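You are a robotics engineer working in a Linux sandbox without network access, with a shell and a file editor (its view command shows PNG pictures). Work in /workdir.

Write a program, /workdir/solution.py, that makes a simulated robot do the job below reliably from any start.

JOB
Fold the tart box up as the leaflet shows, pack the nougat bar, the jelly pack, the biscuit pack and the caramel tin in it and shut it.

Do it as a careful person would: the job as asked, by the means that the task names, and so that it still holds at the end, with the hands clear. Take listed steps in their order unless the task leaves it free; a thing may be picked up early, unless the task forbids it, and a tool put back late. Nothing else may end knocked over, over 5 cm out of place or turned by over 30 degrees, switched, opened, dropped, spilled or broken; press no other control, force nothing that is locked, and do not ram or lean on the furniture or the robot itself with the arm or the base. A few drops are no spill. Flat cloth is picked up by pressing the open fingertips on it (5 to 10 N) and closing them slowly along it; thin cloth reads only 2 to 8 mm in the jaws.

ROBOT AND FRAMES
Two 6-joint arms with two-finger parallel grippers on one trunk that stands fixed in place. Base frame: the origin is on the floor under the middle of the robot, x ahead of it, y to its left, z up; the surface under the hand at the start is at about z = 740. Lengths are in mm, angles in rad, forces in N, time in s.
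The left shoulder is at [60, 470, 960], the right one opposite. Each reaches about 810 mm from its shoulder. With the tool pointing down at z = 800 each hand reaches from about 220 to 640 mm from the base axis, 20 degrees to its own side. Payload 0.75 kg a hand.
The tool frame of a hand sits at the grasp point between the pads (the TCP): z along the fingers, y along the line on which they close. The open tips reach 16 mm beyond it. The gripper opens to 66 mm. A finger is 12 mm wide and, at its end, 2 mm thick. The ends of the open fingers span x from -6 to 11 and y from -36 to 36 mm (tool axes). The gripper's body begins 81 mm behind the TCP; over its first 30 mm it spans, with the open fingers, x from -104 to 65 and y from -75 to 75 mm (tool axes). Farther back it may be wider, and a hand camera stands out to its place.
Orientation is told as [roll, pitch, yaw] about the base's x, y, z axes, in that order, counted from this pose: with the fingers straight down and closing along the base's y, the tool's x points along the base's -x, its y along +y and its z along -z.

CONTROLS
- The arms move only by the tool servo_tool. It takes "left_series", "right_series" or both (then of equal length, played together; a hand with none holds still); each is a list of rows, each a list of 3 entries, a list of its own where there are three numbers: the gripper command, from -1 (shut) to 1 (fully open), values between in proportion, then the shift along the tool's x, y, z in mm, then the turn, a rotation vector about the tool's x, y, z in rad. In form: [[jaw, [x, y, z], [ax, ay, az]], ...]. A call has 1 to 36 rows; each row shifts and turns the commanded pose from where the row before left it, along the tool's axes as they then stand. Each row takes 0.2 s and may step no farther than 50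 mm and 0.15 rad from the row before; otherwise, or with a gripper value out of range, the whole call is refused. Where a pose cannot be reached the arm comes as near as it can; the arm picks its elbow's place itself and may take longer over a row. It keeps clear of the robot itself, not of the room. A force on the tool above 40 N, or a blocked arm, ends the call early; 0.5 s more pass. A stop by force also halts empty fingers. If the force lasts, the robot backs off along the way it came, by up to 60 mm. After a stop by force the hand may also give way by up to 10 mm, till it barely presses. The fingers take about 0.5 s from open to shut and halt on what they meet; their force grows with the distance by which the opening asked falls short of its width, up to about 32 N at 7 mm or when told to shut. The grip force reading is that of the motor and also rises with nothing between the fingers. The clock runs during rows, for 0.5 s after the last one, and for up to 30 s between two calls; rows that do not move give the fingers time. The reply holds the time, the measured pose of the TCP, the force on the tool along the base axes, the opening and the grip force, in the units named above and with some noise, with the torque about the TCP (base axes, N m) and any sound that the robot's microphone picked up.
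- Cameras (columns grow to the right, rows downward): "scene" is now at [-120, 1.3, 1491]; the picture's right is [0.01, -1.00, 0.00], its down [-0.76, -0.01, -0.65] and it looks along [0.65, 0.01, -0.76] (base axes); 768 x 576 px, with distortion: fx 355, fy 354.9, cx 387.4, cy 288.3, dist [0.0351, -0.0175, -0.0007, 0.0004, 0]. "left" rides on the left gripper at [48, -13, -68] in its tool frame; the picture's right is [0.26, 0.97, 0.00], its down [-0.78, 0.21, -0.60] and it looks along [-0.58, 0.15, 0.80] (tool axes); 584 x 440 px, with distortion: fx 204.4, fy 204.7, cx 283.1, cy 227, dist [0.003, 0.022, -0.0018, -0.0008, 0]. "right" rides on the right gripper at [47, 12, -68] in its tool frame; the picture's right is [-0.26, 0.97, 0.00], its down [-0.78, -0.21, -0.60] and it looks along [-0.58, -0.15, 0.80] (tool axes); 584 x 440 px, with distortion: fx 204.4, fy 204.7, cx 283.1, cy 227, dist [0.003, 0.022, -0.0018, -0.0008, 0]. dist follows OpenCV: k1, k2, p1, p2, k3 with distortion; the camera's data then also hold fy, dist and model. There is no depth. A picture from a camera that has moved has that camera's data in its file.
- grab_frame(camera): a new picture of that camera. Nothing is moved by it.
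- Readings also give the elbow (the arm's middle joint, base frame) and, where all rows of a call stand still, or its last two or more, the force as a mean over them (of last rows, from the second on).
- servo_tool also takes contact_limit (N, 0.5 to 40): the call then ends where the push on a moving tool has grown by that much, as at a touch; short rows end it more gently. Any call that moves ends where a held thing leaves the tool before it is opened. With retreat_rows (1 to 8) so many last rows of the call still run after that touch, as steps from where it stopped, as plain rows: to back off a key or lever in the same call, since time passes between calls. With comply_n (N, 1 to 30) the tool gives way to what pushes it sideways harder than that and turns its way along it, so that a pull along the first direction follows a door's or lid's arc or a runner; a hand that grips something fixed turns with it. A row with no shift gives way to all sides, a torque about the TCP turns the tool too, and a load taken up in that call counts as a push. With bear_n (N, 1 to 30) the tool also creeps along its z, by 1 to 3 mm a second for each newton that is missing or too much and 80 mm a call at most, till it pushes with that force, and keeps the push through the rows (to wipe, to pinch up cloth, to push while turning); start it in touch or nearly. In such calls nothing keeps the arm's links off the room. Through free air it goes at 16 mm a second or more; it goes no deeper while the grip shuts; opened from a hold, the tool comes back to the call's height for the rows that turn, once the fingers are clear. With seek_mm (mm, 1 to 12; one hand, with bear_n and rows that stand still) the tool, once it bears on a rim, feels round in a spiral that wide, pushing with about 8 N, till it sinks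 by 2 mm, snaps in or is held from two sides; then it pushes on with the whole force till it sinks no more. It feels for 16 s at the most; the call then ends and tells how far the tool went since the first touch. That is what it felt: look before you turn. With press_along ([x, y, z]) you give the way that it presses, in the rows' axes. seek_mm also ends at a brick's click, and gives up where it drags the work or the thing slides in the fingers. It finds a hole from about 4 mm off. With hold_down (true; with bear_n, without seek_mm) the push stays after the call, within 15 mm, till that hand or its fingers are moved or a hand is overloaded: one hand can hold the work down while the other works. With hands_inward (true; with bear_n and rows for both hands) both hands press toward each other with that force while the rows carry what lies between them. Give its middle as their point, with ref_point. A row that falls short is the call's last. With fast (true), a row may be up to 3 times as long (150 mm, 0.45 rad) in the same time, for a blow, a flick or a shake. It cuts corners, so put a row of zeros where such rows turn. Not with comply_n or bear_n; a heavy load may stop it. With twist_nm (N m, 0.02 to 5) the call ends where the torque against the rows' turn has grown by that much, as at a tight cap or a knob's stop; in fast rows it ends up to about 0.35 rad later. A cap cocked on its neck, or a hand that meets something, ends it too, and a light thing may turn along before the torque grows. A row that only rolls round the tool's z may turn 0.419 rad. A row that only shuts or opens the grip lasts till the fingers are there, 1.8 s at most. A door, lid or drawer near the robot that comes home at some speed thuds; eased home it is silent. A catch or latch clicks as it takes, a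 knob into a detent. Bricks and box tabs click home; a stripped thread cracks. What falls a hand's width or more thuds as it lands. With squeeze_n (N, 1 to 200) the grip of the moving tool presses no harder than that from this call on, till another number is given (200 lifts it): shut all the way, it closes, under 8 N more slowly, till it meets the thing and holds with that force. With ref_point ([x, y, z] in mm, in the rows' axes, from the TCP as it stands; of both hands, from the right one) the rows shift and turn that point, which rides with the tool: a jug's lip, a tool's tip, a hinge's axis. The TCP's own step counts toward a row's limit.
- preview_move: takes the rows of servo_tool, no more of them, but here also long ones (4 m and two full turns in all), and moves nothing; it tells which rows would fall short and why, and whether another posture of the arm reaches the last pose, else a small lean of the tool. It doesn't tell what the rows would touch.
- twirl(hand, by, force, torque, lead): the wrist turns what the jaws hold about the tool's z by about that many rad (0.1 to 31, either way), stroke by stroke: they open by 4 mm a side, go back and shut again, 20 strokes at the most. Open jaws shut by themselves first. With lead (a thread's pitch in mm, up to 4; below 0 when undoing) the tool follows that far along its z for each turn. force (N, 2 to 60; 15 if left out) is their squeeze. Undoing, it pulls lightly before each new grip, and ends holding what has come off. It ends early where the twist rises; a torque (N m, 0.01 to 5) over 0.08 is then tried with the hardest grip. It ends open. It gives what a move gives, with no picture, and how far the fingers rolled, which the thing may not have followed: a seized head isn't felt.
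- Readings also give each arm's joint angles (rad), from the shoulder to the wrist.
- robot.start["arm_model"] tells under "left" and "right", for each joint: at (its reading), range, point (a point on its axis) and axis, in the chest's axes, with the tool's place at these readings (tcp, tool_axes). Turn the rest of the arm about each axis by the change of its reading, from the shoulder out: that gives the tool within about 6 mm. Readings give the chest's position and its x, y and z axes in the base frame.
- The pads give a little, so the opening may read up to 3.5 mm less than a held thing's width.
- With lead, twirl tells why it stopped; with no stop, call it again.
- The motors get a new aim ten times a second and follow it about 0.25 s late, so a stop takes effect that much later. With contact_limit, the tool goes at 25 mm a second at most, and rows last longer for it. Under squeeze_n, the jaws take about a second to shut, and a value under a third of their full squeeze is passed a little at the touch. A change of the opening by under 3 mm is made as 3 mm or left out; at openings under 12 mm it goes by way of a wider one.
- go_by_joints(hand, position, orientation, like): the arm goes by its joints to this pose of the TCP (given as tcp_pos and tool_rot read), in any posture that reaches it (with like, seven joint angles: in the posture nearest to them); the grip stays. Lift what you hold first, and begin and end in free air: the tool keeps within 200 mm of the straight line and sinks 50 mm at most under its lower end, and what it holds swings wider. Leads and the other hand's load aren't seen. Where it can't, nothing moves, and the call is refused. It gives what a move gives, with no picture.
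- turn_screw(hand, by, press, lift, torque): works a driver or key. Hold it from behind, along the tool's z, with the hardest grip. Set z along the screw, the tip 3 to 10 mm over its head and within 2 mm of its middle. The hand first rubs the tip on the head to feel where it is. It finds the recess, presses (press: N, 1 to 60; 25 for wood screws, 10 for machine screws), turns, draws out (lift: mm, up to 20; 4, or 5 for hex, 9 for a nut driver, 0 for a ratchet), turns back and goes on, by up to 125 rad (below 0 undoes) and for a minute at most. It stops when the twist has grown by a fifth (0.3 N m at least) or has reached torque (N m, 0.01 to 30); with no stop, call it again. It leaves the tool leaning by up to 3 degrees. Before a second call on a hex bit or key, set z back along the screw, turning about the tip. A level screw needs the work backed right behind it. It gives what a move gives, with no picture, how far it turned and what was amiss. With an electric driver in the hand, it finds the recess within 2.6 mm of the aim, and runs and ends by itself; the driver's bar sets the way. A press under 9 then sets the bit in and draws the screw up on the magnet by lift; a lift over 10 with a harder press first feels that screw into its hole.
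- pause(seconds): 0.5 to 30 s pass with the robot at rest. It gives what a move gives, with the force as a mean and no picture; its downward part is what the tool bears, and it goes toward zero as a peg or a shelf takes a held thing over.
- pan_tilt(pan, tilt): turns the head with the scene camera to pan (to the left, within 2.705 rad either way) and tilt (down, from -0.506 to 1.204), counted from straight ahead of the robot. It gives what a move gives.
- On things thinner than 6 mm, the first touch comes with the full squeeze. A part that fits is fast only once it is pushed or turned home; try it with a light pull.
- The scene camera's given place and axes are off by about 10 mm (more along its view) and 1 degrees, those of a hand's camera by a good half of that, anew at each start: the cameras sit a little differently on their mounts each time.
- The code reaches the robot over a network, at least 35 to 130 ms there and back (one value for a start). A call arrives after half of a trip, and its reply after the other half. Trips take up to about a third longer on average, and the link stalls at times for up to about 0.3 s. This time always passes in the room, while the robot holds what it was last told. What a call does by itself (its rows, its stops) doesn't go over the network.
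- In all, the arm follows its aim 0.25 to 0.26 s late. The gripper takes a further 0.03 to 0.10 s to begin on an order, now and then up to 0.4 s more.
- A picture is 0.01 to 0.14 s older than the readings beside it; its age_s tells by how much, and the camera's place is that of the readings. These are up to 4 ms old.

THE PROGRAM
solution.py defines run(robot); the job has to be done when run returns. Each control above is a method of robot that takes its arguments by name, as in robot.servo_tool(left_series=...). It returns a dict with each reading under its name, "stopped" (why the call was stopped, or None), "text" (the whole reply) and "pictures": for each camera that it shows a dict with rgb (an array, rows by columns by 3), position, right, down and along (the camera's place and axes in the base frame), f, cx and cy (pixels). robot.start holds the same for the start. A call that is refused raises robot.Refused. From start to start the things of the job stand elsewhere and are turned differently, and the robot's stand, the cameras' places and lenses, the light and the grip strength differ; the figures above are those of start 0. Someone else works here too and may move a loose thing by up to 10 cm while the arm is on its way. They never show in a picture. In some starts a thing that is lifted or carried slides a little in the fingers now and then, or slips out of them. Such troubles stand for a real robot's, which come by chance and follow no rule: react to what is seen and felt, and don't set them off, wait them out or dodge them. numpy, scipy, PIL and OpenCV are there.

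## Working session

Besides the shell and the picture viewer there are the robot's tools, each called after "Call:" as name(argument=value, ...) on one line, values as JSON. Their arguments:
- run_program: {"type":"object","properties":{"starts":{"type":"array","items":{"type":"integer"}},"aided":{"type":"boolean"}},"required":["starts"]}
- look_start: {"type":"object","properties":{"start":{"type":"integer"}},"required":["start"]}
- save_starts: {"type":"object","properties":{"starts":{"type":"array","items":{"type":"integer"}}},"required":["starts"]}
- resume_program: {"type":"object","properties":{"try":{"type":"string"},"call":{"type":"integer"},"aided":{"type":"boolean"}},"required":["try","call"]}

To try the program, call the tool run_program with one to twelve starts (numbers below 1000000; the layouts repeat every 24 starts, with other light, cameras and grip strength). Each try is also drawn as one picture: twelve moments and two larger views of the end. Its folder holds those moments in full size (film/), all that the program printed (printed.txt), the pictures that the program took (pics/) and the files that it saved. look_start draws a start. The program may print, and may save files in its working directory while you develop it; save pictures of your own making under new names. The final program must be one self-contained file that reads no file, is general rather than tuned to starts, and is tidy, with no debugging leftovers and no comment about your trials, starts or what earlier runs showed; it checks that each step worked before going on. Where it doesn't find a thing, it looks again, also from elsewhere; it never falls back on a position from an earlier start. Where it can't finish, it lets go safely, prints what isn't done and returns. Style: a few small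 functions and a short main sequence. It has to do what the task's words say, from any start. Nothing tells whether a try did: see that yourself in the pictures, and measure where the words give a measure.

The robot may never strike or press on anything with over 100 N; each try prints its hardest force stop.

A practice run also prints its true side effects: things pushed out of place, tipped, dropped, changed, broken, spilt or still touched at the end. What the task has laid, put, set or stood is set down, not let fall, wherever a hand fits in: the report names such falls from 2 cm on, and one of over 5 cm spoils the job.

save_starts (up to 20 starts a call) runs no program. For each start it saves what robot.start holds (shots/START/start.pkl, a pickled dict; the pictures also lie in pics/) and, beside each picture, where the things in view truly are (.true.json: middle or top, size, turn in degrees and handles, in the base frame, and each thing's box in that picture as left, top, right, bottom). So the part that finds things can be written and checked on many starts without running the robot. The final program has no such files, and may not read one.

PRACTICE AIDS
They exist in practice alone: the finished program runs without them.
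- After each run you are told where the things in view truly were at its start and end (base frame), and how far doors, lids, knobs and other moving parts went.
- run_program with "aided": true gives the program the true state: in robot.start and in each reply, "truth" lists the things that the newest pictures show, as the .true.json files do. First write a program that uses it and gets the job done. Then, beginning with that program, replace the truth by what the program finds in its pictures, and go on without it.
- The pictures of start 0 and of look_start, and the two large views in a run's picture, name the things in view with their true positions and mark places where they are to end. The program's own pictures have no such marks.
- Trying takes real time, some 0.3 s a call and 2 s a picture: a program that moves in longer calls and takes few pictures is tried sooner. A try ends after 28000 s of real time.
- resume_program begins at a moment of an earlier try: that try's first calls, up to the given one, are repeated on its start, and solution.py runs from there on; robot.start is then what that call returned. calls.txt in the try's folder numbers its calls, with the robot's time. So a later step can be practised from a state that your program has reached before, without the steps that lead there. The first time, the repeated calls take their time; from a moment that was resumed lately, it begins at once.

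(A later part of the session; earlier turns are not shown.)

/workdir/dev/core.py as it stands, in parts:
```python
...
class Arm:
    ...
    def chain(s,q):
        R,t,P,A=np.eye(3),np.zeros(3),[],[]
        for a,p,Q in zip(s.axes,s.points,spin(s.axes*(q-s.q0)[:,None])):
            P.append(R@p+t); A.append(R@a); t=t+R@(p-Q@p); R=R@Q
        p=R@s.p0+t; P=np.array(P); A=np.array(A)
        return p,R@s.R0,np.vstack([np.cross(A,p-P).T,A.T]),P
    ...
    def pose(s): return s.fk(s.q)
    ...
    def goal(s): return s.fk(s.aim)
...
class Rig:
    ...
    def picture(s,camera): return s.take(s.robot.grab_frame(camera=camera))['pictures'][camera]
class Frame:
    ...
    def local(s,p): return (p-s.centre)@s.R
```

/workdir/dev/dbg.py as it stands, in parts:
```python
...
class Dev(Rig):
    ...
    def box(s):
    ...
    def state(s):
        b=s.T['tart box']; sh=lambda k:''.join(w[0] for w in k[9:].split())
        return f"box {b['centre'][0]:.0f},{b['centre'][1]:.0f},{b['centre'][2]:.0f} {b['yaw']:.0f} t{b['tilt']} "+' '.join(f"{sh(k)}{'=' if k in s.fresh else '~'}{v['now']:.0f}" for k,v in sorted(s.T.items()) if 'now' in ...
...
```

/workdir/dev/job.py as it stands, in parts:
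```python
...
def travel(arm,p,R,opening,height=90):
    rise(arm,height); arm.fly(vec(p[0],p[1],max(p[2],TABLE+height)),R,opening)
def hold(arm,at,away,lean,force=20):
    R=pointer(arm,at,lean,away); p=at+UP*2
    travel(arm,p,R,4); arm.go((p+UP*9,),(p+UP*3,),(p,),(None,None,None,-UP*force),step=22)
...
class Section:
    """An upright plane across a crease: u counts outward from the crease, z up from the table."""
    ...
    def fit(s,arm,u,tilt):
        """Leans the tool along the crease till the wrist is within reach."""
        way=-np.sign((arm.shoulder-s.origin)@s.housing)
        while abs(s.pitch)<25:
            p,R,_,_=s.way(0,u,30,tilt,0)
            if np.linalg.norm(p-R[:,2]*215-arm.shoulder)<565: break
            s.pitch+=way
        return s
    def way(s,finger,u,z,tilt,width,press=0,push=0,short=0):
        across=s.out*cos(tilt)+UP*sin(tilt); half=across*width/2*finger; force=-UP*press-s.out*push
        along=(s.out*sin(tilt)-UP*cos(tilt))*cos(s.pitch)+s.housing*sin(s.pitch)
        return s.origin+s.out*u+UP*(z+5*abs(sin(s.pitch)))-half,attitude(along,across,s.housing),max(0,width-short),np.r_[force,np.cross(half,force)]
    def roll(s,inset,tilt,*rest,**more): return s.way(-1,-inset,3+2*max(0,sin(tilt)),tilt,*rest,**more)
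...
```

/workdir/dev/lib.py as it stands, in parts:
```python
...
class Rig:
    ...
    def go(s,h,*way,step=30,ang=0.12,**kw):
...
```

Call:
resume_program(try="024_start21", call=6, aided=true)

```text
start 21: the program ran to its end; ended at 54 s after 14 calls; force stops 0; side effects: tart box is still touched; picture: runs/040_start21/film.png
truly, at the start (base frame, mm): tart box middle [459.0, 6.0, 741.0], turned -170.0 degrees; nougat bar middle [436.0, 375.0, 749.0], turned -77.0 degrees; tart box inside top [459.0, 4.0, 743.0], turned -170.0 degrees; jelly pack middle [598.0, 345.0, 749.0], turned -168.0 degrees; biscuit pack middle [491.0, -494.0, 749.0], turned -168.0 degrees; caramel tin middle [323.0, -387.0, 749.0], turned 152.0 degrees; tart box right back ear middle [368.0, -128.0, 741.0], turned to 0.0 degrees (shut 90.0, open 0.0); tart box right front ear middle [328.0, 102.0, 741.0], turned to -0.0 degrees (shut 90.0, open 0.0); tart box right side middle [348.0, -13.0, 741.0], turned to 0.0 degrees (shut 90.0, open 0.0); tart box wall top middle [434.0, 150.0, 741.0], turned to -0.0 degrees (shut 90.0, open 0.0); tart box inner wall middle [429.0, 178.0, 741.0], turned to 0.0 degrees (shut 90.0, open 0.0); tart box front wall middle [439.0, 121.0, 741.0], turned to -0.0 degrees (shut 90.0, open 0.0); tart box right lid wing middle [398.0, -241.0, 741.0], turned to 0.0 degrees (shut 90.0, open 0.0); tart box back wall middle [479.0, -110.0, 741.0], turned to -0.0 degrees (shut 90.0, open 0.0); tart box lid middle [498.0, -220.0, 741.0], turned to 0.0 degrees (shut 90.0, open 0.0); tart box left front ear middle [549.0, 141.0, 741.0], turned to -0.0 degrees (shut 90.0, open 0.0)
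truly, at the end (base frame, mm): tart box middle [429.0, 69.0, 741.0], turned -172.0 degrees; nougat bar middle [436.0, 375.0, 749.0], turned -77.0 degrees; tart box inside top [429.0, 67.0, 743.0], turned -172.0 degrees; jelly pack middle [598.0, 345.0, 749.0], turned -168.0 degrees; biscuit pack middle [491.0, -494.0, 749.0], turned -168.0 degrees; caramel tin middle [323.0, -387.0, 749.0], turned 152.0 degrees; tart box back wall middle [445.0, -47.0, 742.0], turned to 0.0 degrees (shut 90.0, open 0.0); tart box left side middle [540.0, 85.0, 742.0], turned to 0.0 degrees (shut 90.0, open 0.0); tart box left front ear middle [523.0, 201.0, 742.0], turned to 0.0 degrees (shut 90.0, open 0.0); tart box right back ear middle [334.0, -62.0, 742.0], turned to 0.0 degrees (shut 90.0, open 0.0); tart box right side middle [318.0, 54.0, 742.0], turned to 0.0 degrees (shut 90.0, open 0.0); tart box front wall middle [412.0, 185.0, 742.0], turned to 0.1 degrees (shut 90.0, open 0.0); tart box left back ear middle [556.0, -31.0, 742.0], turned to 0.0 degrees (shut 90.0, open 0.0); tart box wall top middle [408.0, 214.0, 742.0], turned to 0.1 degrees (shut 90.0, open 0.0); tart box lid middle [460.0, -158.0, 742.0], turned to -0.1 degrees (shut 90.0, open 0.0); tart box inner wall middle [405.0, 242.0, 742.0], turned to -0.0 degrees (shut 90.0, open 0.0)
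truly, parts that move: tart box right back ear turns from 90 (shut) to 0 (open) degrees: 0 at the start, 0 to 0 on the way, 0 at the end; tart box right front ear turns from 90 (shut) to 0 (open) degrees: -0 at the start, -0 to -0 on the way, 0 at the end; tart box right side turns from 90 (shut) to 0 (open) degrees: 0 at the start, 0 to 0 on the way, 0 at the end; tart box wall top turns from 90 (shut) to 0 (open) degrees: -0 at the start, -0 to 0.1 on the way, 0.1 at the end; tart box inner wall turns from 90 (shut) to 0 (open) degrees: 0 at the start, 0 to 0 on the way, -0 at the end; tart box front wall turns from 90 (shut) to 0 (open) degrees: -0 at the start, -0 to 0.1 on the way, 0.1 at the end; tart box right lid wing turns from 90 (shut) to 0 (open) degrees: 0 at the start, 0 to 0 on the way, 0 at the end; tart box back wall turns from 90 (shut) to 0 (open) degrees: -0 at the start, -0 to -0 on the way, 0 at the end
  !! 6 ['taken']
[8]  r [28.4 73.9  4.6] e [-1.8 -0.8 -0.4] 0.6 F [-9 -8 23] w 4.4 box 438,68,741 -176 t0 
[14] p-16.0 0 w63 g8 d10
   1:4 w61 g8 d12 b-2 e[-2.8  0.6  1.2] q[  5 -14  23  -8 -12  10] F[ 20. -11.  15.]
   20:0 w50 g0 d14 b-4 e[-6.6  3.8 -1.7] q[ 1 -9 16  6 17 -8] F[18. -7. 17.] -> 0
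[19] p-12.0 0 w60 g6 d9
   1:4 w60 g10 d10 b-1 e[-1.3  1.6  1. ] q[  3 -10  16 -13  -7  18] F[ 20. -11.  17.]
   20:0 w47 g0 d12 b-4 e[-7.3  5.7 -2.3] q[  1 -11  22   7  15   1] F[21. -8. 23.] -> 0
```

```bash
cd /workdir; cat > solution.py <<'E'
import sys; sys.path.insert(0,'/workdir/dev')
from job import *
def run(robot):
    g=Dev(robot,resume=('024','dragged')); F,H=g.left,g.right; B=g.box()
    def ramp(N,way,top,tag):
        out=[]; b0=g.box(); c=b0.local(F.pose[0]); p0=F.pose[0]
        for f in np.linspace(0,top,5)[1:]:
            F.go((None,None,None,-UP*N+way*f),(None,),(None,),(None,))
            out.append(f'{f:.0f}: tip {(F.pose[0]-p0)@way:.1f} z{F.pose[0][2]-740:.1f} box {(g.box().at(*c)-p0)@way:.1f} F{np.round(F.force)}')
        F.go((F.pose[0]*vec(1,1,0)+UP*744,None,None,-UP*N)); print(tag,N,' | '.join(out))
    hold(F,B.at(0,0,3),B.way(0,-1,0),5,20)
    ramp(20,vec(-1,0,0),16,'free -x'); ramp(20,vec(1,0,0),16,'free +x')
    B=g.box(); hold(H,B.at(0,175,3),B.way(0,1,0),35,28)
    F.go((None,None,None,-UP*10))
    ramp(10,vec(0,-1,0),16,'held -y'); ramp(10,vec(0,1,0),16,'held +y')
E
```

```text
(no output)
```

Call:
resume_program(try="024_start21", call=6, aided=true)

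```text
start 21: the program ran to its end; ended at 59 s after 25 calls; force stops 0; side effects: tart box is still touched; tart box lid is still touched; picture: runs/041_start21/film.png
truly, at the start (base frame, mm): tart box middle [459.0, 6.0, 741.0], turned -170.0 degrees; nougat bar middle [436.0, 375.0, 749.0], turned -77.0 degrees; tart box inside top [459.0, 4.0, 743.0], turned -170.0 degrees; jelly pack middle [598.0, 345.0, 749.0], turned -168.0 degrees; biscuit pack middle [491.0, -494.0, 749.0], turned -168.0 degrees; caramel tin middle [323.0, -387.0, 749.0], turned 152.0 degrees; tart box right back ear middle [368.0, -128.0, 741.0], turned to 0.0 degrees (shut 90.0, open 0.0); tart box right front ear middle [328.0, 102.0, 741.0], turned to -0.0 degrees (shut 90.0, open 0.0); tart box right side middle [348.0, -13.0, 741.0], turned to 0.0 degrees (shut 90.0, open 0.0); tart box wall top middle [434.0, 150.0, 741.0], turned to -0.0 degrees (shut 90.0, open 0.0); tart box inner wall middle [429.0, 178.0, 741.0], turned to 0.0 degrees (shut 90.0, open 0.0); tart box front wall middle [439.0, 121.0, 741.0], turned to -0.0 degrees (shut 90.0, open 0.0); tart box right lid wing middle [398.0, -241.0, 741.0], turned to 0.0 degrees (shut 90.0, open 0.0); tart box back wall middle [479.0, -110.0, 741.0], turned to -0.0 degrees (shut 90.0, open 0.0); tart box lid middle [498.0, -220.0, 741.0], turned to 0.0 degrees (shut 90.0, open 0.0); tart box left front ear middle [549.0, 141.0, 741.0], turned to -0.0 degrees (shut 90.0, open 0.0)
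truly, at the end (base frame, mm): tart box middle [449.0, 77.0, 741.0], turned -177.0 degrees; nougat bar middle [436.0, 375.0, 749.0], turned -77.0 degrees; tart box inside top [450.0, 76.0, 743.0], turned -177.0 degrees; jelly pack middle [598.0, 345.0, 749.0], turned -168.0 degrees; biscuit pack middle [491.0, -494.0, 749.0], turned -168.0 degrees; caramel tin middle [323.0, -387.0, 749.0], turned 152.0 degrees; tart box lid middle [463.0, -151.0, 741.0], turned to 0.0 degrees (shut 90.0, open 0.0); tart box back wall middle [456.0, -40.0, 741.0], turned to -0.0 degrees (shut 90.0, open 0.0); tart box right side middle [338.0, 71.0, 742.0], turned to 0.0 degrees (shut 90.0, open 0.0); tart box right lid wing middle [361.0, -161.0, 742.0], turned to 0.1 degrees (shut 90.0, open 0.0); tart box left lid wing middle [565.0, -149.0, 742.0], turned to 0.1 degrees (shut 90.0, open 0.0); tart box right back ear middle [345.0, -46.0, 742.0], turned to 0.0 degrees (shut 90.0, open 0.0); tart box left back ear middle [568.0, -33.0, 742.0], turned to 0.0 degrees (shut 90.0, open 0.0); tart box left side middle [561.0, 84.0, 742.0], turned to 0.0 degrees (shut 90.0, open 0.0); tart box front wall middle [443.0, 195.0, 742.0], turned to 0.0 degrees (shut 90.0, open 0.0); tart box lid flap middle [469.0, -259.0, 741.0], turned to 0.0 degrees (shut 90.0, open 0.0)
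truly, parts that move: tart box right back ear turns from 90 (shut) to 0 (open) degrees: 0 at the start, 0 to 0 on the way, 0 at the end; tart box right front ear turns from 90 (shut) to 0 (open) degrees: -0 at the start, -0 to -0 on the way, 0 at the end; tart box right side turns from 90 (shut) to 0 (open) degrees: 0 at the start, 0 to 0 on the way, 0 at the end; tart box wall top turns from 90 (shut) to 0 (open) degrees: -0 at the start, -0 to 0.1 on the way, 0.1 at the end; tart box inner wall turns from 90 (shut) to 0 (open) degrees: 0 at the start, 0 to 0 on the way, 0 at the end; tart box front wall turns from 90 (shut) to 0 (open) degrees: -0 at the start, -0 to -0 on the way, 0 at the end; tart box right lid wing turns from 90 (shut) to 0 (open) degrees: 0 at the start, 0 to 0.1 on the way, 0.1 at the end; tart box back wall turns from 90 (shut) to 0 (open) degrees: -0 at the start, -0 to -0 on the way, -0 at the end
  !! 6 ['taken']
free -x 20 4: tip 0.3 z4.1 box 0.0 F[-3.  8. 19.] | 8: tip 0.4 z4.0 box 0.0 F[ 7.  1. 26.] | 12: tip 0.6 z4.0 box -0.0 F[10.  1. 25.] | 16: tip 3.2 z4.1 box 2.0 F[16. -1. 28.]
free +x 20 4: tip 0.6 z4.1 box 0.0 F[-10.   5.  20.] | 8: tip 1.1 z4.1 box 0.2 F[-15.   5.  21.] | 12: tip 10.1 z3.9 box 8.4 F[-14.   4.  20.] | 16: tip 21.6 z4.3 box 16.9 F[ 3. -9.  6.]
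held -y 10 4: tip 0.2 z3.9 box 0.0 F[ 2.  3. 15.] | 8: tip 9.4 z4.4 box 0.0 F[ 9. -6. -0.] | 12: tip 17.3 z4.2 box 0.0 F[ 9. -8. -1.] | 16: tip 23.8 z4.6 box -0.0 F[ 8. -8. -2.]
held +y 10 4: tip 2.6 z3.9 box 0.0 F[ 10. -14.   3.] | 8: tip 2.6 z3.8 box 0.0 F[-11.   4.  16.] | 12: tip 2.8 z3.8 box -0.1 F[-8. -3. 14.] | 16: tip 3.5 z3.9 box -0.1 F[  1. -16.  18.]
```

```bash
cd /workdir; cat dev/stiff.py | head -50; cat > solution.py <<'E'
import sys; sys.path.insert(0,'/workdir/dev')
from job import *
def run(robot):
    g=Dev(robot,resume=('024','dragged')); F,H=g.left,g.right; B=g.box()
    def say(tag,r):
        W=np.r_[r['left_wrist_force'],np.array(r['left_ft_torque'])*1000]; J=F.chain(F.q)[2]; h=F.heading.copy()
        lead=F.lead(F.aim,F.load); F.heading=h*0; sag=F.lead(F.aim,F.load*0); F.heading=h
        print(tag,'dq',np.round((F.q-F.aim)*1000),'cmd-q',np.round((F.aim+lead-sag-F.q)*1000),'read',np.round(-J.T@W/STIFF),'e',(F.pose[0]-F.goal[0])@E,'F',F.force@E,'w',F.width)
    for s in (-1,1):
        S=Section(B.at(86.5*s,-55,0),B.way(s,0,0),B.way(0,1,0)).fit(F,22,-3); E=np.c_[S.out,S.housing,UP]
        p,R,_,_=S.roll(30,6,60); travel(F,p,R,60)
        say('air',F.go((p+UP*9,),(p+UP*4,),(None,),(None,)))
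        for N in (0,10,20,28): say(f'N{N}',F.go(S.roll(30,6,60,N),(None,),(None,)))
        for t in (12,18,24): say(f't{t}',F.go(S.roll(30,t,60,28),(None,),(None,),angle=3))
        F.go(S.roll(30,24,60,0)); print(g.state())
E
```

```text
from lib import *
import glob
log,_=pickle.load(open(sorted(glob.glob('runs/014*'))[0]+'/log.pkl','rb'))
k=Kin(pickle.load(open('shots/21/start.pkl','rb')),'left')
for t in (0.1,0.6):
    E=[];Tq=[]
    for l in log:
        if l['t']!=t: continue
        p,R,J,P=k.fk(l['q'],True); tau=J[:3].T@l['F']/1000+J[3:].T@l['T']; E.append((l['q']-l['qc'])*1000); Tq.append(tau)
        if len(E)<14: print(l['d'],l['tip'],'F',l['F'],'e',E[-1],'tau',tau)
    E=np.array(E);Tq=np.array(Tq)
    for j in range(6):
        A=np.c_[E[3:,j],np.ones(len(E)-3)]; x=np.linalg.lstsq(A,Tq[3:,j],rcond=None)[0]
        print(j,'K %.0f'%(x[0]*1000),'c %.2f res %.2f of %.2f'%(x[1],np.std(A@x-Tq[3:,j]),np.std(Tq[3:,j])))
```

Call:
resume_program(try="024_start21", call=6, aided=true)

```text
start 21: the program ran to its end; ended at 50 s after 21 calls; force stops 0; side effects: tart box is still touched; picture: runs/042_start21/film.png
truly, at the start (base frame, mm): tart box middle [459.0, 6.0, 741.0], turned -170.0 degrees; nougat bar middle [436.0, 375.0, 749.0], turned -77.0 degrees; tart box inside top [459.0, 4.0, 743.0], turned -170.0 degrees; jelly pack middle [598.0, 345.0, 749.0], turned -168.0 degrees; biscuit pack middle [491.0, -494.0, 749.0], turned -168.0 degrees; caramel tin middle [323.0, -387.0, 749.0], turned 152.0 degrees; tart box right back ear middle [368.0, -128.0, 741.0], turned to 0.0 degrees (shut 90.0, open 0.0); tart box right front ear middle [328.0, 102.0, 741.0], turned to -0.0 degrees (shut 90.0, open 0.0); tart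 box right side middle [348.0, -13.0, 741.0], turned to 0.0 degrees (shut 90.0, open 0.0); tart box wall top middle [434.0, 150.0, 741.0], turned to -0.0 degrees (shut 90.0, open 0.0); tart box inner wall middle [429.0, 178.0, 741.0], turned to 0.0 degrees (shut 90.0, open 0.0); tart box front wall middle [439.0, 121.0, 741.0], turned to -0.0 degrees (shut 90.0, open 0.0); tart box right lid wing middle [398.0, -241.0, 741.0], turned to 0.0 degrees (shut 90.0, open 0.0); tart box back wall middle [479.0, -110.0, 741.0], turned to -0.0 degrees (shut 90.0, open 0.0); tart box lid middle [498.0, -220.0, 741.0], turned to 0.0 degrees (shut 90.0, open 0.0); tart box left front ear middle [549.0, 141.0, 741.0], turned to -0.0 degrees (shut 90.0, open 0.0)
truly, at the end (base frame, mm): tart box middle [439.0, 69.0, 741.0], turned -176.0 degrees; nougat bar middle [436.0, 375.0, 749.0], turned -77.0 degrees; tart box inside top [439.0, 67.0, 743.0], turned -176.0 degrees; jelly pack middle [598.0, 345.0, 749.0], turned -168.0 degrees; biscuit pack middle [491.0, -494.0, 749.0], turned -168.0 degrees; caramel tin middle [323.0, -387.0, 749.0], turned 152.0 degrees; tart box right side middle [327.0, 61.0, 742.0], turned to 0.0 degrees (shut 90.0, open 0.0); tart box right front ear middle [319.0, 179.0, 742.0], turned to 0.0 degrees (shut 90.0, open 0.0); tart box front wall middle [431.0, 186.0, 742.0], turned to 0.0 degrees (shut 90.0, open 0.0); tart box wall top middle [429.0, 215.0, 742.0], turned to 0.1 degrees (shut 90.0, open 0.0); tart box inner wall middle [427.0, 243.0, 742.0], turned to 0.0 degrees (shut 90.0, open 0.0); tart box right back ear middle [335.0, -55.0, 742.0], turned to 0.0 degrees (shut 90.0, open 0.0); tart box back wall middle [447.0, -48.0, 742.0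], turned to 0.0 degrees (shut 90.0, open 0.0); tart box left side middle [551.0, 76.0, 742.0], turned to 0.0 degrees (shut 90.0, open 0.0); tart box left front ear middle [543.0, 193.0, 742.0], turned to 0.0 degrees (shut 90.0, open 0.0); tart box left back ear middle [558.0, -40.0, 742.0], turned to 0.0 degrees (shut 90.0, open 0.0)
truly, parts that move: tart box right back ear turns from 90 (shut) to 0 (open) degrees: 0 at the start, 0 to 0 on the way, 0 at the end; tart box right front ear turns from 90 (shut) to 0 (open) degrees: -0 at the start, -0 to -0 on the way, 0 at the end; tart box right side turns from 90 (shut) to 0 (open) degrees: 0 at the start, 0 to 0 on the way, 0 at the end; tart box wall top turns from 90 (shut) to 0 (open) degrees: -0 at the start, -0 to 0.1 on the way, 0.1 at the end; tart box inner wall turns from 90 (shut) to 0 (open) degrees: 0 at the start, 0 to 0 on the way, 0 at the end; tart box front wall turns from 90 (shut) to 0 (open) degrees: -0 at the start, -0 to -0 on the way, 0 at the end; tart box right lid wing turns from 90 (shut) to 0 (open) degrees: 0 at the start, 0 to 0 on the way, 0 at the end; tart box back wall turns from 90 (shut) to 0 (open) degrees: -0 at the start, -0 to -0 on the way, 0 at the end
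  !! 6 ['taken']
air dq [ 3.  2. -8. -5.  7. 13.] cmd-q [ -1.  21.  16.   8. -10. -17.] read [2. 7. 7. 1. 4. 2.] e [-0.1  1.8  1.1] F [2.7 1.5 2.8] w 60.1
N0 dq [ 3.  1. -7.  1.  4.  6.] cmd-q [-6. 21. 14.  3. -8. -9.] read [-0. 11. 10. -4.  5.  1.] e [-0.2  2.2  1. ] F [2.8 2.3 4.5] w 60.1
N10 dq [ 1.  1. -4.  6. -1.  3.] cmd-q [ -4.  42.  23. -13.  -1.  -8.] read [ -1.  41.  33. -22.  15.  -2.] e [0.1 2.1 0.5] F [ 6.5  5.7 17.4] w 59.8
N20 dq [  2.  -3.   6.   6. -12.   4.] cmd-q [ -5.  67.  27. -30.  12. -12.] read [ -1.  63.  53. -38.  28.  -7.] e [-0.2  2.   0.6] F [11.  10.  25.9] w 59.3
N28 dq [ 3. -3.  4. -3. -5. 13.] cmd-q [ -6.  83.  23. -29.  14. -22.] read [ -5.  55.  33. -37.   8. -10.] e [-0.8  1.   0.5] F [-1.4  1.2 26.3] w 59.0
t12 dq [ 2. -4.  7.  2.  2.  6.] cmd-q [  0.  40.  37. -24.   5.  -7.] read [  2.  42.  44. -18.  33.  -6.] e [-2.5 -0.1  0.3] F [13.1 10.8 14.6] w 58.8
t18 dq [ 4. -5.  7. -4.  8. 13.] cmd-q [ -1.  41.  37. -10.   5. -15.] read [ 1. 42. 46. -8. 35. -5.] e [-3.5 -0.7  0.1] F [13.  11.2 14.9] w 58.5
t24 dq [  4. -10.  18.  -3.   0.  14.] cmd-q [ -1.  47.  27.  -2.  16. -15.] read [-2. 41. 45.  1. 35. -4.] e [-5.  -1.9 -0.2] F [11.5 11.2 14.6] w 58.5
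box 439,69,741 -176 t0 
air dq [ 1. -0.  2. -3.  4.  7.] cmd-q [  2.  21.   7.   6.  -8. -10.] read [ 2.  4.  2.  2. -2. -0.] e [ 0.9 -1.4 -0.2] F [-0.5 -0.2  2.9] w 60.1
N0 dq [ 1. -2.  2. -3.  6.  8.] cmd-q [  2.  23.   7.   6. -10. -11.] read [ 5. 12.  3.  6. -6. -2.] e [ 0.8 -1.3  0.7] F [ 0.2 -2.7  8.3] w 59.8
N10 dq [ 1. -3.  3. -3.  2.  8.] cmd-q [  2.  41.  16.   8.  -6. -11.] read [ 5. 34. 20. 10.  1. -2.] e [ 0.6 -1.1  0.5] F [-1.5 -0.7 18.8] w 59.8
N20 dq [-1. -3.  3. -2.  1.  8.] cmd-q [  3.  59.   8.   8.  -4. -12.] read [ 5. 45. 21. 13. -8. -3.] e [ 0.2 -1.1  0.5] F [ 0.4 -3.2 27.3] w 59.3
N28 dq [-0. -3.  4. -2.  0.  9.] cmd-q [  3.  74.  16.  10.  -4. -13.] read [ 5. 55. 27. 13. -7. -3.] e [ 0.4 -1.1  0.4] F [ 0.7 -3.3 32.4] w 59.3
t12 dq [-0. -4.  7. -1. -3.  3.] cmd-q [-2. 75. 12. -1.  4. -7.] read [ -2.  43.  15.   1. -14.  -1.] e [ 0.4 -1.   0.5] F [ 4.4 -5.2 26.4] w 59.3
t18 dq [ 1. -4.  6. -6. -3.  4.] cmd-q [-4. 75. 12. -5. -0. -8.] read [ -3.  40.  10.  -6. -23.  -2.] e [ 0.2 -1.1  0.2] F [ 6.8 -7.5 25.9] w 59.0
t24 dq [  4.  -5.   7. -11.  -7.   5.] cmd-q [ -7.  76.   9.  -9.  -1. -10.] read [ -7.  41.  10. -20. -27.  -2.] e [ 0.1 -1.  -0.2] F [ 8.1 -6.8 26.9] w 58.5
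box 439,69,741 -176 t0
```

```bash
cd /workdir; cat dev/lib.py; cat dev/vis.py; cat dev/bundle.py
```

```text
import numpy as np, cv2, pickle
from scipy.spatial.transform import Rotation as Rot
np.set_printoptions(precision=1,suppress=True,linewidth=200)
R0=np.diag([-1.,1,-1])
Z=np.array([0,0,1.])
def V(*a): return np.array(a,float)
def unit(v): v=np.asarray(v,float); return v/np.linalg.norm(v)
def rot(rpy): return Rot.from_euler('xyz',rpy).as_matrix()@R0
def rpy(R): return Rot.from_matrix(R@R0).as_euler('xyz')
def turn(axis,a): return Rot.from_rotvec(unit(axis)*a).as_matrix()
def frame(z,y):
    z=unit(z); y=np.asarray(y,float); y=unit(y-z*(y@z)); return np.column_stack([np.cross(y,z),y,z])
SH={'left':V(60,470,960),'right':V(60,-470,960)}
class Rig:
    def __init__(s,robot):
        s.robot=robot; s.last=robot.start; s.cmd={}; s.jaw={}; s.n=0; s.log=[]
        for h in('left','right'):
            s.cmd[h]=s.pose(h); s.jaw[h]=float(np.clip(s.last[h+'_grip_width']/33-1,-1,1))
    def pose(s,h): return V(*s.last[h+'_tcp_pos']),rot(s.last[h+'_tool_rot'])
    def rows(s,h,way,step=30,ang=0.12):
        p,R=s.cmd[h]; out=[]; jaw=s.jaw[h]
        for w in way:
            q,Q=np.asarray(w[0],float),w[1]
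            if len(w)>2: jaw=w[2]
            rv=Rot.from_matrix(R.T@Q).as_rotvec()
            n=int(max(1,np.ceil(np.linalg.norm(q-p)/step-1e-6),np.ceil(np.linalg.norm(rv)/ang-1e-6)))
            d=(q-p)/n
            for i in range(n):
                out.append([jaw,(R.T@d).tolist(),(rv/n).tolist()]); R=R@Rot.from_rotvec(rv/n).as_matrix()
            p,R=q,Q
        return out,(p,R),jaw
    def go(s,h,*way,step=30,ang=0.12,**kw):
        rows,end,jaw=s.rows(h,way,step,ang)
        for i in range(0,len(rows),36):
            r=s.robot.servo_tool(**{h+'_series':rows[i:i+36]},**kw); s.n+=1; s.last=r
            ex=[l for l in r['text'].split('\n') if not l.startswith(('time_s','left_','right_','chest','head pan')) and 'joints allow' not in l]
            if ex or r['stopped']: print('  !!',s.n,r['stopped'],ex)
            if r['stopped']: break
        s.cmd[h]=end; s.jaw[h]=jaw
        return r
    def show(s,h,tag=''):
        p,R=s.pose(h); q,Q=s.cmd[h]; r=s.last
        print(f'[{s.n}] {tag} {h} p',p,'p-cmd',p-q,'drot',np.degrees(Rot.from_matrix(R@Q.T).as_rotvec()),'F',V(*r[h+'_wrist_force']),'w',r[h+'_grip_width'],r[h+'_grasp_force'])
    def pic(s,cam):
        r=s.robot.grab_frame(camera=cam); s.n+=1
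        s.truth={t['name']:t for t in r.get('truth',[])}
        return r['pictures'][cam]
    def angles(s,tag=''):
        t={t['name']:t for t in s.last.get('truth',[])}
        b=t.get('tart box')
        print(f'[{s.n}] {tag}',(b['centre'],b['yaw'],b['tilt']) if b else None,{k[9:]:v['now'] for k,v in t.items() if 'now' in v and abs(v['now'])>0.5})
def lean(h,p,tilt,roll=0.):
    """tool leaning outward from its shoulder"""
    d=np.asarray(p,float)-SH[h]; d[2]=0; d=unit(d)
    R=frame(d*np.sin(tilt)-Z*np.cos(tilt),np.cross(Z,d))
    return R@turn(Z,roll)
def KD(c): return np.array([[c['f'],0,c['cx']],[0,c.get('fy',c['f']),c['cy']],[0,0,1]]),np.array(c['dist'],float)
def CR(c): return np.column_stack([c['right'],c['down'],c['along']]).astype(float)
def project(c,P):
    K,D=KD(c); X=(np.asarray(P,float).reshape(-1,3)-np.asarray(c['position']))@CR(c)
    x=X[:,0]/X[:,2]; y=X[:,1]/X[:,2]; r2=x*x+y*y; k=1+D[0]*r2+D[1]*r2*r2
    u=K[0,0]*(x*k+2*D[2]*x*y+D[3]*(r2+2*x*x))+K[0,2]; v=K[1,1]*(y*k+D[2]*(r2+2*y*y)+2*D[3]*x*y)+K[1,2]
    u[(X[:,2]<1)|(r2>6)]=-1e4
    return np.column_stack([u,v])
def rays(c,uv):
    K,D=KD(c); n=cv2.undistortPoints(np.asarray(uv,float).reshape(-1,1,2),K,D).reshape(-1,2)
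    return np.column_stack([n,np.ones(len(n))])@CR(c).T
def onplane(c,uv,z):
    d=rays(c,uv); p=np.asarray(c['position'],float); return p+d*((z-p[2])/d[:,2])[:,None]
def ortho(c,x0,x1,y0,y1,z,s=1.):
    xs=np.arange(x1,x0,-s); ys=np.arange(y1,y0,-s); X,Y=np.meshgrid(xs,ys,indexing='ij')
    uv=project(c,np.stack([X,Y,np.full_like(X,z,dtype=float)],-1)).reshape(*X.shape,2).astype(np.float32)
    return cv2.remap(c['rgb'],uv[...,0],uv[...,1],cv2.INTER_CUBIC)
def loadpic(path):
    import json
    c=json.load(open(path.replace('.png','.json'))); c={k:(np.array(v) if isinstance(v,list) else v) for k,v in c.items()}
    c['rgb']=cv2.imread(path)[...,::-1].copy(); return c
IDX=[0,1,3,4,5,6]
def rodr(a,t):
    K=np.array([[0,-a[2],a[1]],[a[2],0,-a[0]],[-a[1],a[0],0]]); return np.eye(3)+np.sin(t)*K+(1-np.cos(t))*K@K
class Kin:
    def __init__(s,start,h):
        m=start['arm_model'][h]; c=V(*start['chest position'])
        s.q0=np.array(m['at'])[IDX]; s.pt=np.array(m['point'])[IDX]+c; s.ax=np.array([unit(a) for a in np.array(m['axis'])[IDX]])
        s.lim=np.array(m['range'])[IDX]; s.p0=V(*m['tcp'])+c; s.R0=Rot.from_matrix(np.array(m['tool_axes']).T).as_matrix()
    def fk(s,q,full=False):
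        R=np.eye(3); t=np.zeros(3); P=[];A=[]
        for a,p,d in zip(s.ax,s.pt,q-s.q0):
            P.append(R@p+t); A.append(R@a); Q=rodr(a,d); t=t+R@(p-Q@p); R=R@Q
        p=R@s.p0+t; R=R@s.R0
        if not full: return p,R
        P=np.array(P);A=np.array(A)
        return p,R,np.vstack([np.cross(A,p-P).T,A.T]),P
    def ik(s,p,R,q):
        q=np.array(q,float); W=V(1,1,1,200,200,200)
        for i in range(60):
            a,A,J,_=s.fk(q,True); e=np.r_[p-a,Rot.from_matrix(R@A.T).as_rotvec()]*W
            if np.abs(e).max()<0.01: break
            J=J*W[:,None]; d=np.linalg.solve(J.T@J+4*np.eye(6),J.T@e); q=np.clip(q+d*min(1,0.3/np.abs(d).max()),*s.lim.T)
        return q,np.linalg.norm(e)
def joints(r,h): return np.array(r[h+'_joint angles'])[IDX]
class Box:
    def __init__(s,c,yaw): s.c=V(c[0],c[1],740); s.R=turn(Z,np.radians(yaw))
    def p(s,x,y,z): return s.c+s.R@V(x,y,z)
    def d(s,x,y,z): return s.R@V(x,y,z)
    def inv(s,p): return s.R.T@(p-s.c)
def tip(p,R,off=(0,0,16)): return (np.asarray(p,float)-R@V(*off),R)
import sys; sys.path.insert(0,'/workdir/dev')
from lib import *
from scipy.ndimage import map_coordinates, gaussian_filter
from scipy.optimize import least_squares
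T=2.7
HALF=[(0,-199.7),(27,-199.7),(27,-202.7),(60,-202.7),(60,-199.7),(82,-199.7),(82,-149.5),(86.5,-149.5),(86.5,-147),(125,-147),(136.5,-130),(136.5,-88.2),(138,-88.2),(138,88.2),
 (136.5,88.2),(136.5,128),(125,146),(86.5,146),(82,146),(100,152),(115,170),(125,195),(125,293),(82,308),(82,315.8),(78,315.8),(66,357.6),(0,357.6)]
def outline(half=HALF): return np.array(half[:-1]+[(-x,y) for x,y in half[::-1][:-1]],float)
def samples(poly,step=6,minlen=14):
    P=[];N=[];I=[]
    for i,(a,b) in enumerate(zip(poly,np.roll(poly,-1,0))):
        L=np.linalg.norm(b-a)
        if L<minlen: continue
        t=(b-a)/L
        for s in np.linspace(3,L-3,max(2,int(L/step))): P.append(a+t*s); N.append((t[1],-t[0])); I.append(i)
    return np.array(P),np.array(N),np.array(I)
def feat(rgb):
    im=cv2.GaussianBlur(rgb.astype(np.float32),(0,0),0.7)
    return im[...,0]-im[...,2], im.sum(2)/3
def moved(c,x):
    R=Rot.from_rotvec(x[3:]).as_matrix(); d=dict(c); d['position']=c['position']+x[:3]
    for k in('right','down','along'): d[k]=R@c[k]
    return d
def fitflat(c,B,poly=None,ranges=(30,14,6,3)):
    P,N,I=samples(outline() if poly is None else poly); f,g=feat(c['rgb']); x=np.zeros(6); H,W=f.shape
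    Nw=np.c_[N,0*N[:,0]]@B.R.T
    for rg in ranges:
        cc=moved(c,x); Pw=B.c+np.c_[P,0*P[:,0]]@B.R.T
        Pw[:,2]+=np.where(((cc['position']-Pw)*Nw).sum(1)>0,T*0.5,T)
        u=project(cc,Pw); t=project(cc,Pw+np.cross(Z,Nw))-u; n=np.c_[t[:,1],-t[:,0]]; n/=np.linalg.norm(n,axis=1)[:,None]+1e-9
        n*=np.sign(((project(cc,Pw+Nw)-u)*n).sum(1))[:,None]
        s=np.arange(-rg-3,rg+3.01,0.5); S=u[:,None]+s[None,:,None]*n[:,None]
        F=map_coordinates(f,[S[...,1],S[...,0]],order=1,cval=np.nan); 
        a=F[:,:-12];b=F[:,12:]; gr=F[:,4:-8]-F[:,8:-4]
        ok=(a>25)&(b<-8); sc=np.where(ok,gr,-1); sc[np.isnan(sc)]=-1; j=sc.argmax(1); good=sc.max(1)>15
        ii=np.arange(len(j)); jm=np.clip(j,1,gr.shape[1]-2); y0,y1,y2=gr[ii,jm-1],gr[ii,jm],gr[ii,jm+1]
        off=s[6:-6][jm]+np.clip(np.nan_to_num(0.25*(y0-y2)/(y0-2*y1+y2-1e-9)),-.25,.25); tgt=u+off[:,None]*n
        if good.sum()<25: return None
        fun=lambda x: np.r_[((project(moved(c,x),Pw[good])-tgt[good])*n[good]).sum(1),x[:3]/30,x[3:]/0.1]
        r=least_squares(fun,x,loss='cauchy',f_scale=max(0.5,rg/8),x_scale=[1,1,1,.005,.005,.005]); x=r.x
    cc=moved(c,x); res=r.fun[:-6]
    cov=np.linalg.inv(r.jac.T@r.jac)*0.25
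    back=np.array([B.inv(onplane(cc,[t],z)[0]) for t,z in zip(tgt[good],Pw[good][:,2])])[:,:2]
    return dict(x=x,c=cc,res=res,n=good.sum(),cov=cov,back=back,I=I[good],d=((back-P[good])*N[good]).sum(1),P=P[good])
def truebox(truth):
    Tn={t['name']:t for t in truth}; M={'tart box':(0,0),'tart box back wall':(0,117.3),'tart box front wall':(0,-117.3),'tart box inner wall':(0,-174.6),'tart box lid':(0,229.2),'tart box lid flap':(0,336.7),'tart box wall top':(0,-146.2),
      'tart box left back ear':(-112,116.7),'tart box right back ear':(112,116.7),'tart box left front ear':(-112.1,-117.5),'tart box right front ear':(112.1,-117.5),'tart box left lid wing':(-101.9,232.7),'tart box right lid wing':(101.9,232.7),'tart box left side':(-112.2,0),'tart box right side':(112.2,0)}
    a=np.array([M[k] for k in M if k in Tn]); b=np.array([Tn[k]['centre'][:2] for k in M if k in Tn]); a0=a-a.mean(0); b0=b-b.mean(0)
    yaw=np.arctan2((a0[:,0]*b0[:,1]-a0[:,1]*b0[:,0]).sum(),(a0*b0).sum()); R=turn(Z,yaw)[:2,:2]
    return Box(b.mean(0)-R@a.mean(0),np.degrees(yaw))
from vis import *
from scipy.optimize import least_squares
def mountof(c,pose):
    p,R=pose; return R.T@(c['position']-p),R.T@CR(c)
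def camat(c,p,R): d=dict(c); d['position']=p; d['right'],d['down'],d['along']=R.T; return d
def edges(f,cc,Pw,Tw,Nw,rg,hi=25,lo=-8):
    u=project(cc,Pw); t=project(cc,Pw+Tw)-u; n=np.c_[t[:,1],-t[:,0]]; n/=np.linalg.norm(n,axis=1)[:,None]+1e-9
    n*=np.sign(((project(cc,Pw+Nw)-u)*n).sum(1))[:,None]
    s=np.arange(-rg-3,rg+3.01,0.5); S=u[:,None]+s[None,:,None]*n[:,None]
    F=map_coordinates(f,[S[...,1],S[...,0]],order=1,cval=np.nan)
    gr=F[:,4:-8]-F[:,8:-4]; sc=np.where((F[:,:-12]>hi)&(F[:,12:]<lo),gr,-1); sc[np.isnan(sc)]=-1; j=sc.argmax(1); good=sc.max(1)>15
    ii=np.arange(len(j)); jm=np.clip(j,1,gr.shape[1]-2); y0,y1,y2=gr[ii,jm-1],gr[ii,jm],gr[ii,jm+1]
    off=s[6:-6][jm]+np.clip(np.nan_to_num(0.25*(y0-y2)/(y0-2*y1+y2-1e-9)),-.25,.25)
    return good,(u+off[:,None]*n)[good],n[good]
def fitarm(k,L,B,poly,zface=0.5,x=None,ranges=(40,25,12,6,3,3),seg=None):
    P,N,I=samples(poly); Nw=np.c_[N,0*N[:,0]]@B.R.T; P0=B.c+np.c_[P,0*P[:,0]]@B.R.T
    if seg is not None: P0=P0+Nw*seg[I][:,None]
    m=[mountof(l['pic'],l['pose']) for l in L]; mp=np.mean([a for a,b in m],0); mR=Rot.from_matrix([b for a,b in m]).mean().as_matrix()
    def cam(l,x):
        p,R=k.fk(l['qb']+x[:6]); p0,R0_=k.fk(l['qb']); p=p+l['pose'][0]-p0
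        return camat(l['pic'],p+R@(mp+x[6:9]),R@Rot.from_rotvec(x[9:12]).as_matrix()@mR)
    sd=np.r_[.02,.02,.02,.05,.05,.05,4,4,4,.008,.008,.008]; x=np.zeros(12) if x is None else x
    fs=[feat(l['pic']['rgb'])[0] for l in L]
    for rg in ranges:
        M=[]
        for l,f in zip(L,fs):
            cc=cam(l,x); Pw=P0.copy(); face=((cc['position']-Pw)*Nw).sum(1)>0; Pw[:,2]+=np.where(face,T*zface,T)
            good,t,n=edges(f,cc,Pw,np.cross(Z,Nw),Nw,rg); M.append((l,Pw[good],t,n,I[good],Nw[good],face[good]))
        fun=lambda x: np.concatenate([((project(cam(l,x),Pw)-t)*n).sum(1) for l,Pw,t,n,*_ in M])
        w=1
        for it in range(3):
            r=fun(x); J=np.column_stack([(fun(x+np.eye(12)[i]*sd[i]*1e-3)-r)/1e-3 for i in range(12)])
            w=1/(1+(r/max(0.7,rg/5))**2)/9
            x=x-sd*np.linalg.solve((J.T*w)@J+np.eye(12),(J.T*w)@r+x/sd)
    back=[]
    for l,Pw,t,n,I_,Nn,face in M:
        if len(t)==0: continue
        cc=cam(l,x); d=rays(cc,t); Q=cc['position']+d*((Pw[:,2]-cc['position'][2])/d[:,2])[:,None]
        v=cc['position']-Pw; back.append(np.c_[I_,((Q-Pw)*Nn).sum(1),face,(v*Nn).sum(1)/v[:,2],np.linalg.norm(v,axis=1)])
    per=[np.median(np.abs(((project(cam(l,x),Pw)-t)*n).sum(1))) if len(t) else 0 for l,Pw,t,n,*_ in M]
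    return x,fun(x),np.vstack(back),np.sqrt(np.diag(np.linalg.inv((J.T*w)@J+np.eye(12))))*sd,(mp,mR),per
if __name__=='__main__':
    poly=outline(); seg=np.zeros(len(poly)); X={}
    for it in range(2):
        allb=[]
        for s in (8,21,4):
            D=pickle.load(open(f'runs/009_start{s}/log.pkl','rb')); B=truebox(D['start']['truth'])
            for h in SH:
                k=Kin(D['start'],h); L=[l for l in D['log'] if l['h']==h and 'pic' in l and 'qb' in l]
                x,r,b,sd,m,per=fitarm(k,L,B,poly,x=X.get((s,h),(None,))[0],seg=seg,**(dict(ranges=(4,3)) if it else {})); X[s,h]=(x,m); allb.append(b)
                print(s,h,len(r),'med %.2f'%np.median(abs(r)),'off',np.degrees(x[:6]),'mount',x[6:9],np.degrees(x[9:]),'sd',sd[6:9],np.array(per))
        b=np.vstack(allb); b=b[b[:,4]<330]; n=len(poly)
        for i in range(n//2+1):
            m=(b[:,0]==i)|(b[:,0]==n-1-i)
            if m.sum()>5:
                d=np.median(b[m,1]); seg[i]+=d
                if i!=n-1-i: seg[n-1-i]+=d
                if it: print(poly[i],poly[i+1],m.sum(),'%.2f'%seg[i],end='; ')
        for lo,hi in ((-3,-1),(-1,-.4),(-.4,0),(0,.4),(.4,1),(1,3)):
            m=(b[:,3]>lo)&(b[:,3]<hi); print(lo,hi,m.sum(),'%.2f'%np.median(b[m,1]),end=' | ')
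        print()
    pickle.dump(X,open('dev/calib.pkl','wb'))
```

```bash
cd /workdir; cat > solution.py <<'E'
import sys; sys.path.insert(0,'/workdir/dev')
from job import *
def run(robot):
    g=Dev(robot,resume=('024','dragged')); F,H=g.left,g.right; B=g.box(); L=[]
    def say(tag,r):
        pic=g.picture('left'); b=g.box()
        L.append(dict(tag=tag,pic=pic,q=F.q.copy(),aim=F.aim.copy(),h=F.heading.copy(),load=F.load.copy(),reading=F.reading,pose=F.pose,goal=F.goal,w=F.width,W=np.r_[r['left_wrist_force'],r['left_ft_torque']],E=E,box=(b.centre,b.yaw)))
    for s in (-1,1):
        S=Section(B.at(86.5*s,-55,0),B.way(s,0,0),B.way(0,1,0)).fit(F,22,-3); E=np.c_[S.out,S.housing,UP]
        p,R,_,_=S.roll(10,6,60); travel(F,p,R,60)
        say('air',F.go((p+UP*25,),(None,),(None,)))
        say('air',F.go((p+UP*9,),(p+UP*4,),(None,),(None,)))
        for N in (0,10,20,28): say(f'N{N}',F.go(S.roll(10,6,60,N),(None,),(None,)))
        for t in (12,18,24): say(f't{t}',F.go(S.roll(10,t,60,28),(None,),(None,),angle=3))
        say('N0',F.go(S.roll(10,24,60,0),(None,),(None,))); print(g.state())
    pickle.dump(L,open('log.pkl','wb'))
E
```

```text
(no output)
```

Call:
resume_program(try="024_start21", call=6, aided=true)

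```text
start 21: the program ran to its end; ended at 56 s after 43 calls; force stops 0; side effects: none; picture: runs/043_start21/film.png
truly, at the start (base frame, mm): tart box middle [459.0, 6.0, 741.0], turned -170.0 degrees; nougat bar middle [436.0, 375.0, 749.0], turned -77.0 degrees; tart box inside top [459.0, 4.0, 743.0], turned -170.0 degrees; jelly pack middle [598.0, 345.0, 749.0], turned -168.0 degrees; biscuit pack middle [491.0, -494.0, 749.0], turned -168.0 degrees; caramel tin middle [323.0, -387.0, 749.0], turned 152.0 degrees; tart box right back ear middle [368.0, -128.0, 741.0], turned to 0.0 degrees (shut 90.0, open 0.0); tart box right front ear middle [328.0, 102.0, 741.0], turned to -0.0 degrees (shut 90.0, open 0.0); tart box right side middle [348.0, -13.0, 741.0], turned to 0.0 degrees (shut 90.0, open 0.0); tart box wall top middle [434.0, 150.0, 741.0], turned to -0.0 degrees (shut 90.0, open 0.0); tart box inner wall middle [429.0, 178.0, 741.0], turned to 0.0 degrees (shut 90.0, open 0.0); tart box front wall middle [439.0, 121.0, 741.0], turned to -0.0 degrees (shut 90.0, open 0.0); tart box right lid wing middle [398.0, -241.0, 741.0], turned to 0.0 degrees (shut 90.0, open 0.0); tart box back wall middle [479.0, -110.0, 741.0], turned to -0.0 degrees (shut 90.0, open 0.0); tart box lid middle [498.0, -220.0, 741.0], turned to 0.0 degrees (shut 90.0, open 0.0); tart box left front ear middle [549.0, 141.0, 741.0], turned to -0.0 degrees (shut 90.0, open 0.0)
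truly, at the end (base frame, mm): tart box middle [438.0, 69.0, 742.0], turned -176.0 degrees; nougat bar middle [436.0, 375.0, 749.0], turned -77.0 degrees; tart box inside top [438.0, 68.0, 743.0], turned -176.0 degrees; jelly pack middle [598.0, 345.0, 749.0], turned -168.0 degrees; biscuit pack middle [491.0, -494.0, 749.0], turned -168.0 degrees; caramel tin middle [323.0, -387.0, 749.0], turned 152.0 degrees; tart box right side middle [326.0, 62.0, 742.0], turned to 0.0 degrees (shut 90.0, open 0.0); tart box right front ear middle [318.0, 179.0, 742.0], turned to 0.0 degrees (shut 90.0, open 0.0); tart box front wall middle [430.0, 186.0, 742.0], turned to 0.0 degrees (shut 90.0, open 0.0); tart box wall top middle [428.0, 215.0, 742.0], turned to 0.1 degrees (shut 90.0, open 0.0); tart box inner wall middle [426.0, 243.0, 742.0], turned to 0.0 degrees (shut 90.0, open 0.0); tart box right back ear middle [334.0, -55.0, 742.0], turned to 0.0 degrees (shut 90.0, open 0.0); tart box back wall middle [446.0, -48.0, 742.0], turned to 0.0 degrees (shut 90.0, open 0.0); tart box left side middle [550.0, 77.0, 742.0], turned to 0.0 degrees (shut 90.0, open 0.0); tart box left front ear middle [542.0, 194.0, 742.0], turned to 0.0 degrees (shut 90.0, open 0.0); tart box left back ear middle [557.0, -40.0, 742.0], turned to 0.0 degrees (shut 90.0, open 0.0)
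truly, parts that move: tart box right back ear turns from 90 (shut) to 0 (open) degrees: 0 at the start, 0 to 0 on the way, 0 at the end; tart box right front ear turns from 90 (shut) to 0 (open) degrees: -0 at the start, -0 to -0 on the way, 0 at the end; tart box right side turns from 90 (shut) to 0 (open) degrees: 0 at the start, 0 to 0 on the way, 0 at the end; tart box wall top turns from 90 (shut) to 0 (open) degrees: -0 at the start, -0 to 0.1 on the way, 0.1 at the end; tart box inner wall turns from 90 (shut) to 0 (open) degrees: 0 at the start, 0 to 0 on the way, 0 at the end; tart box front wall turns from 90 (shut) to 0 (open) degrees: -0 at the start, -0 to -0 on the way, 0 at the end; tart box right lid wing turns from 90 (shut) to 0 (open) degrees: 0 at the start, 0 to 0 on the way, 0 at the end; tart box back wall turns from 90 (shut) to 0 (open) degrees: -0 at the start, -0 to -0 on the way, 0 at the end
  !! 6 ['taken']
box 439,68,741 -176 t0 
box 438,69,742 -176 t0
```

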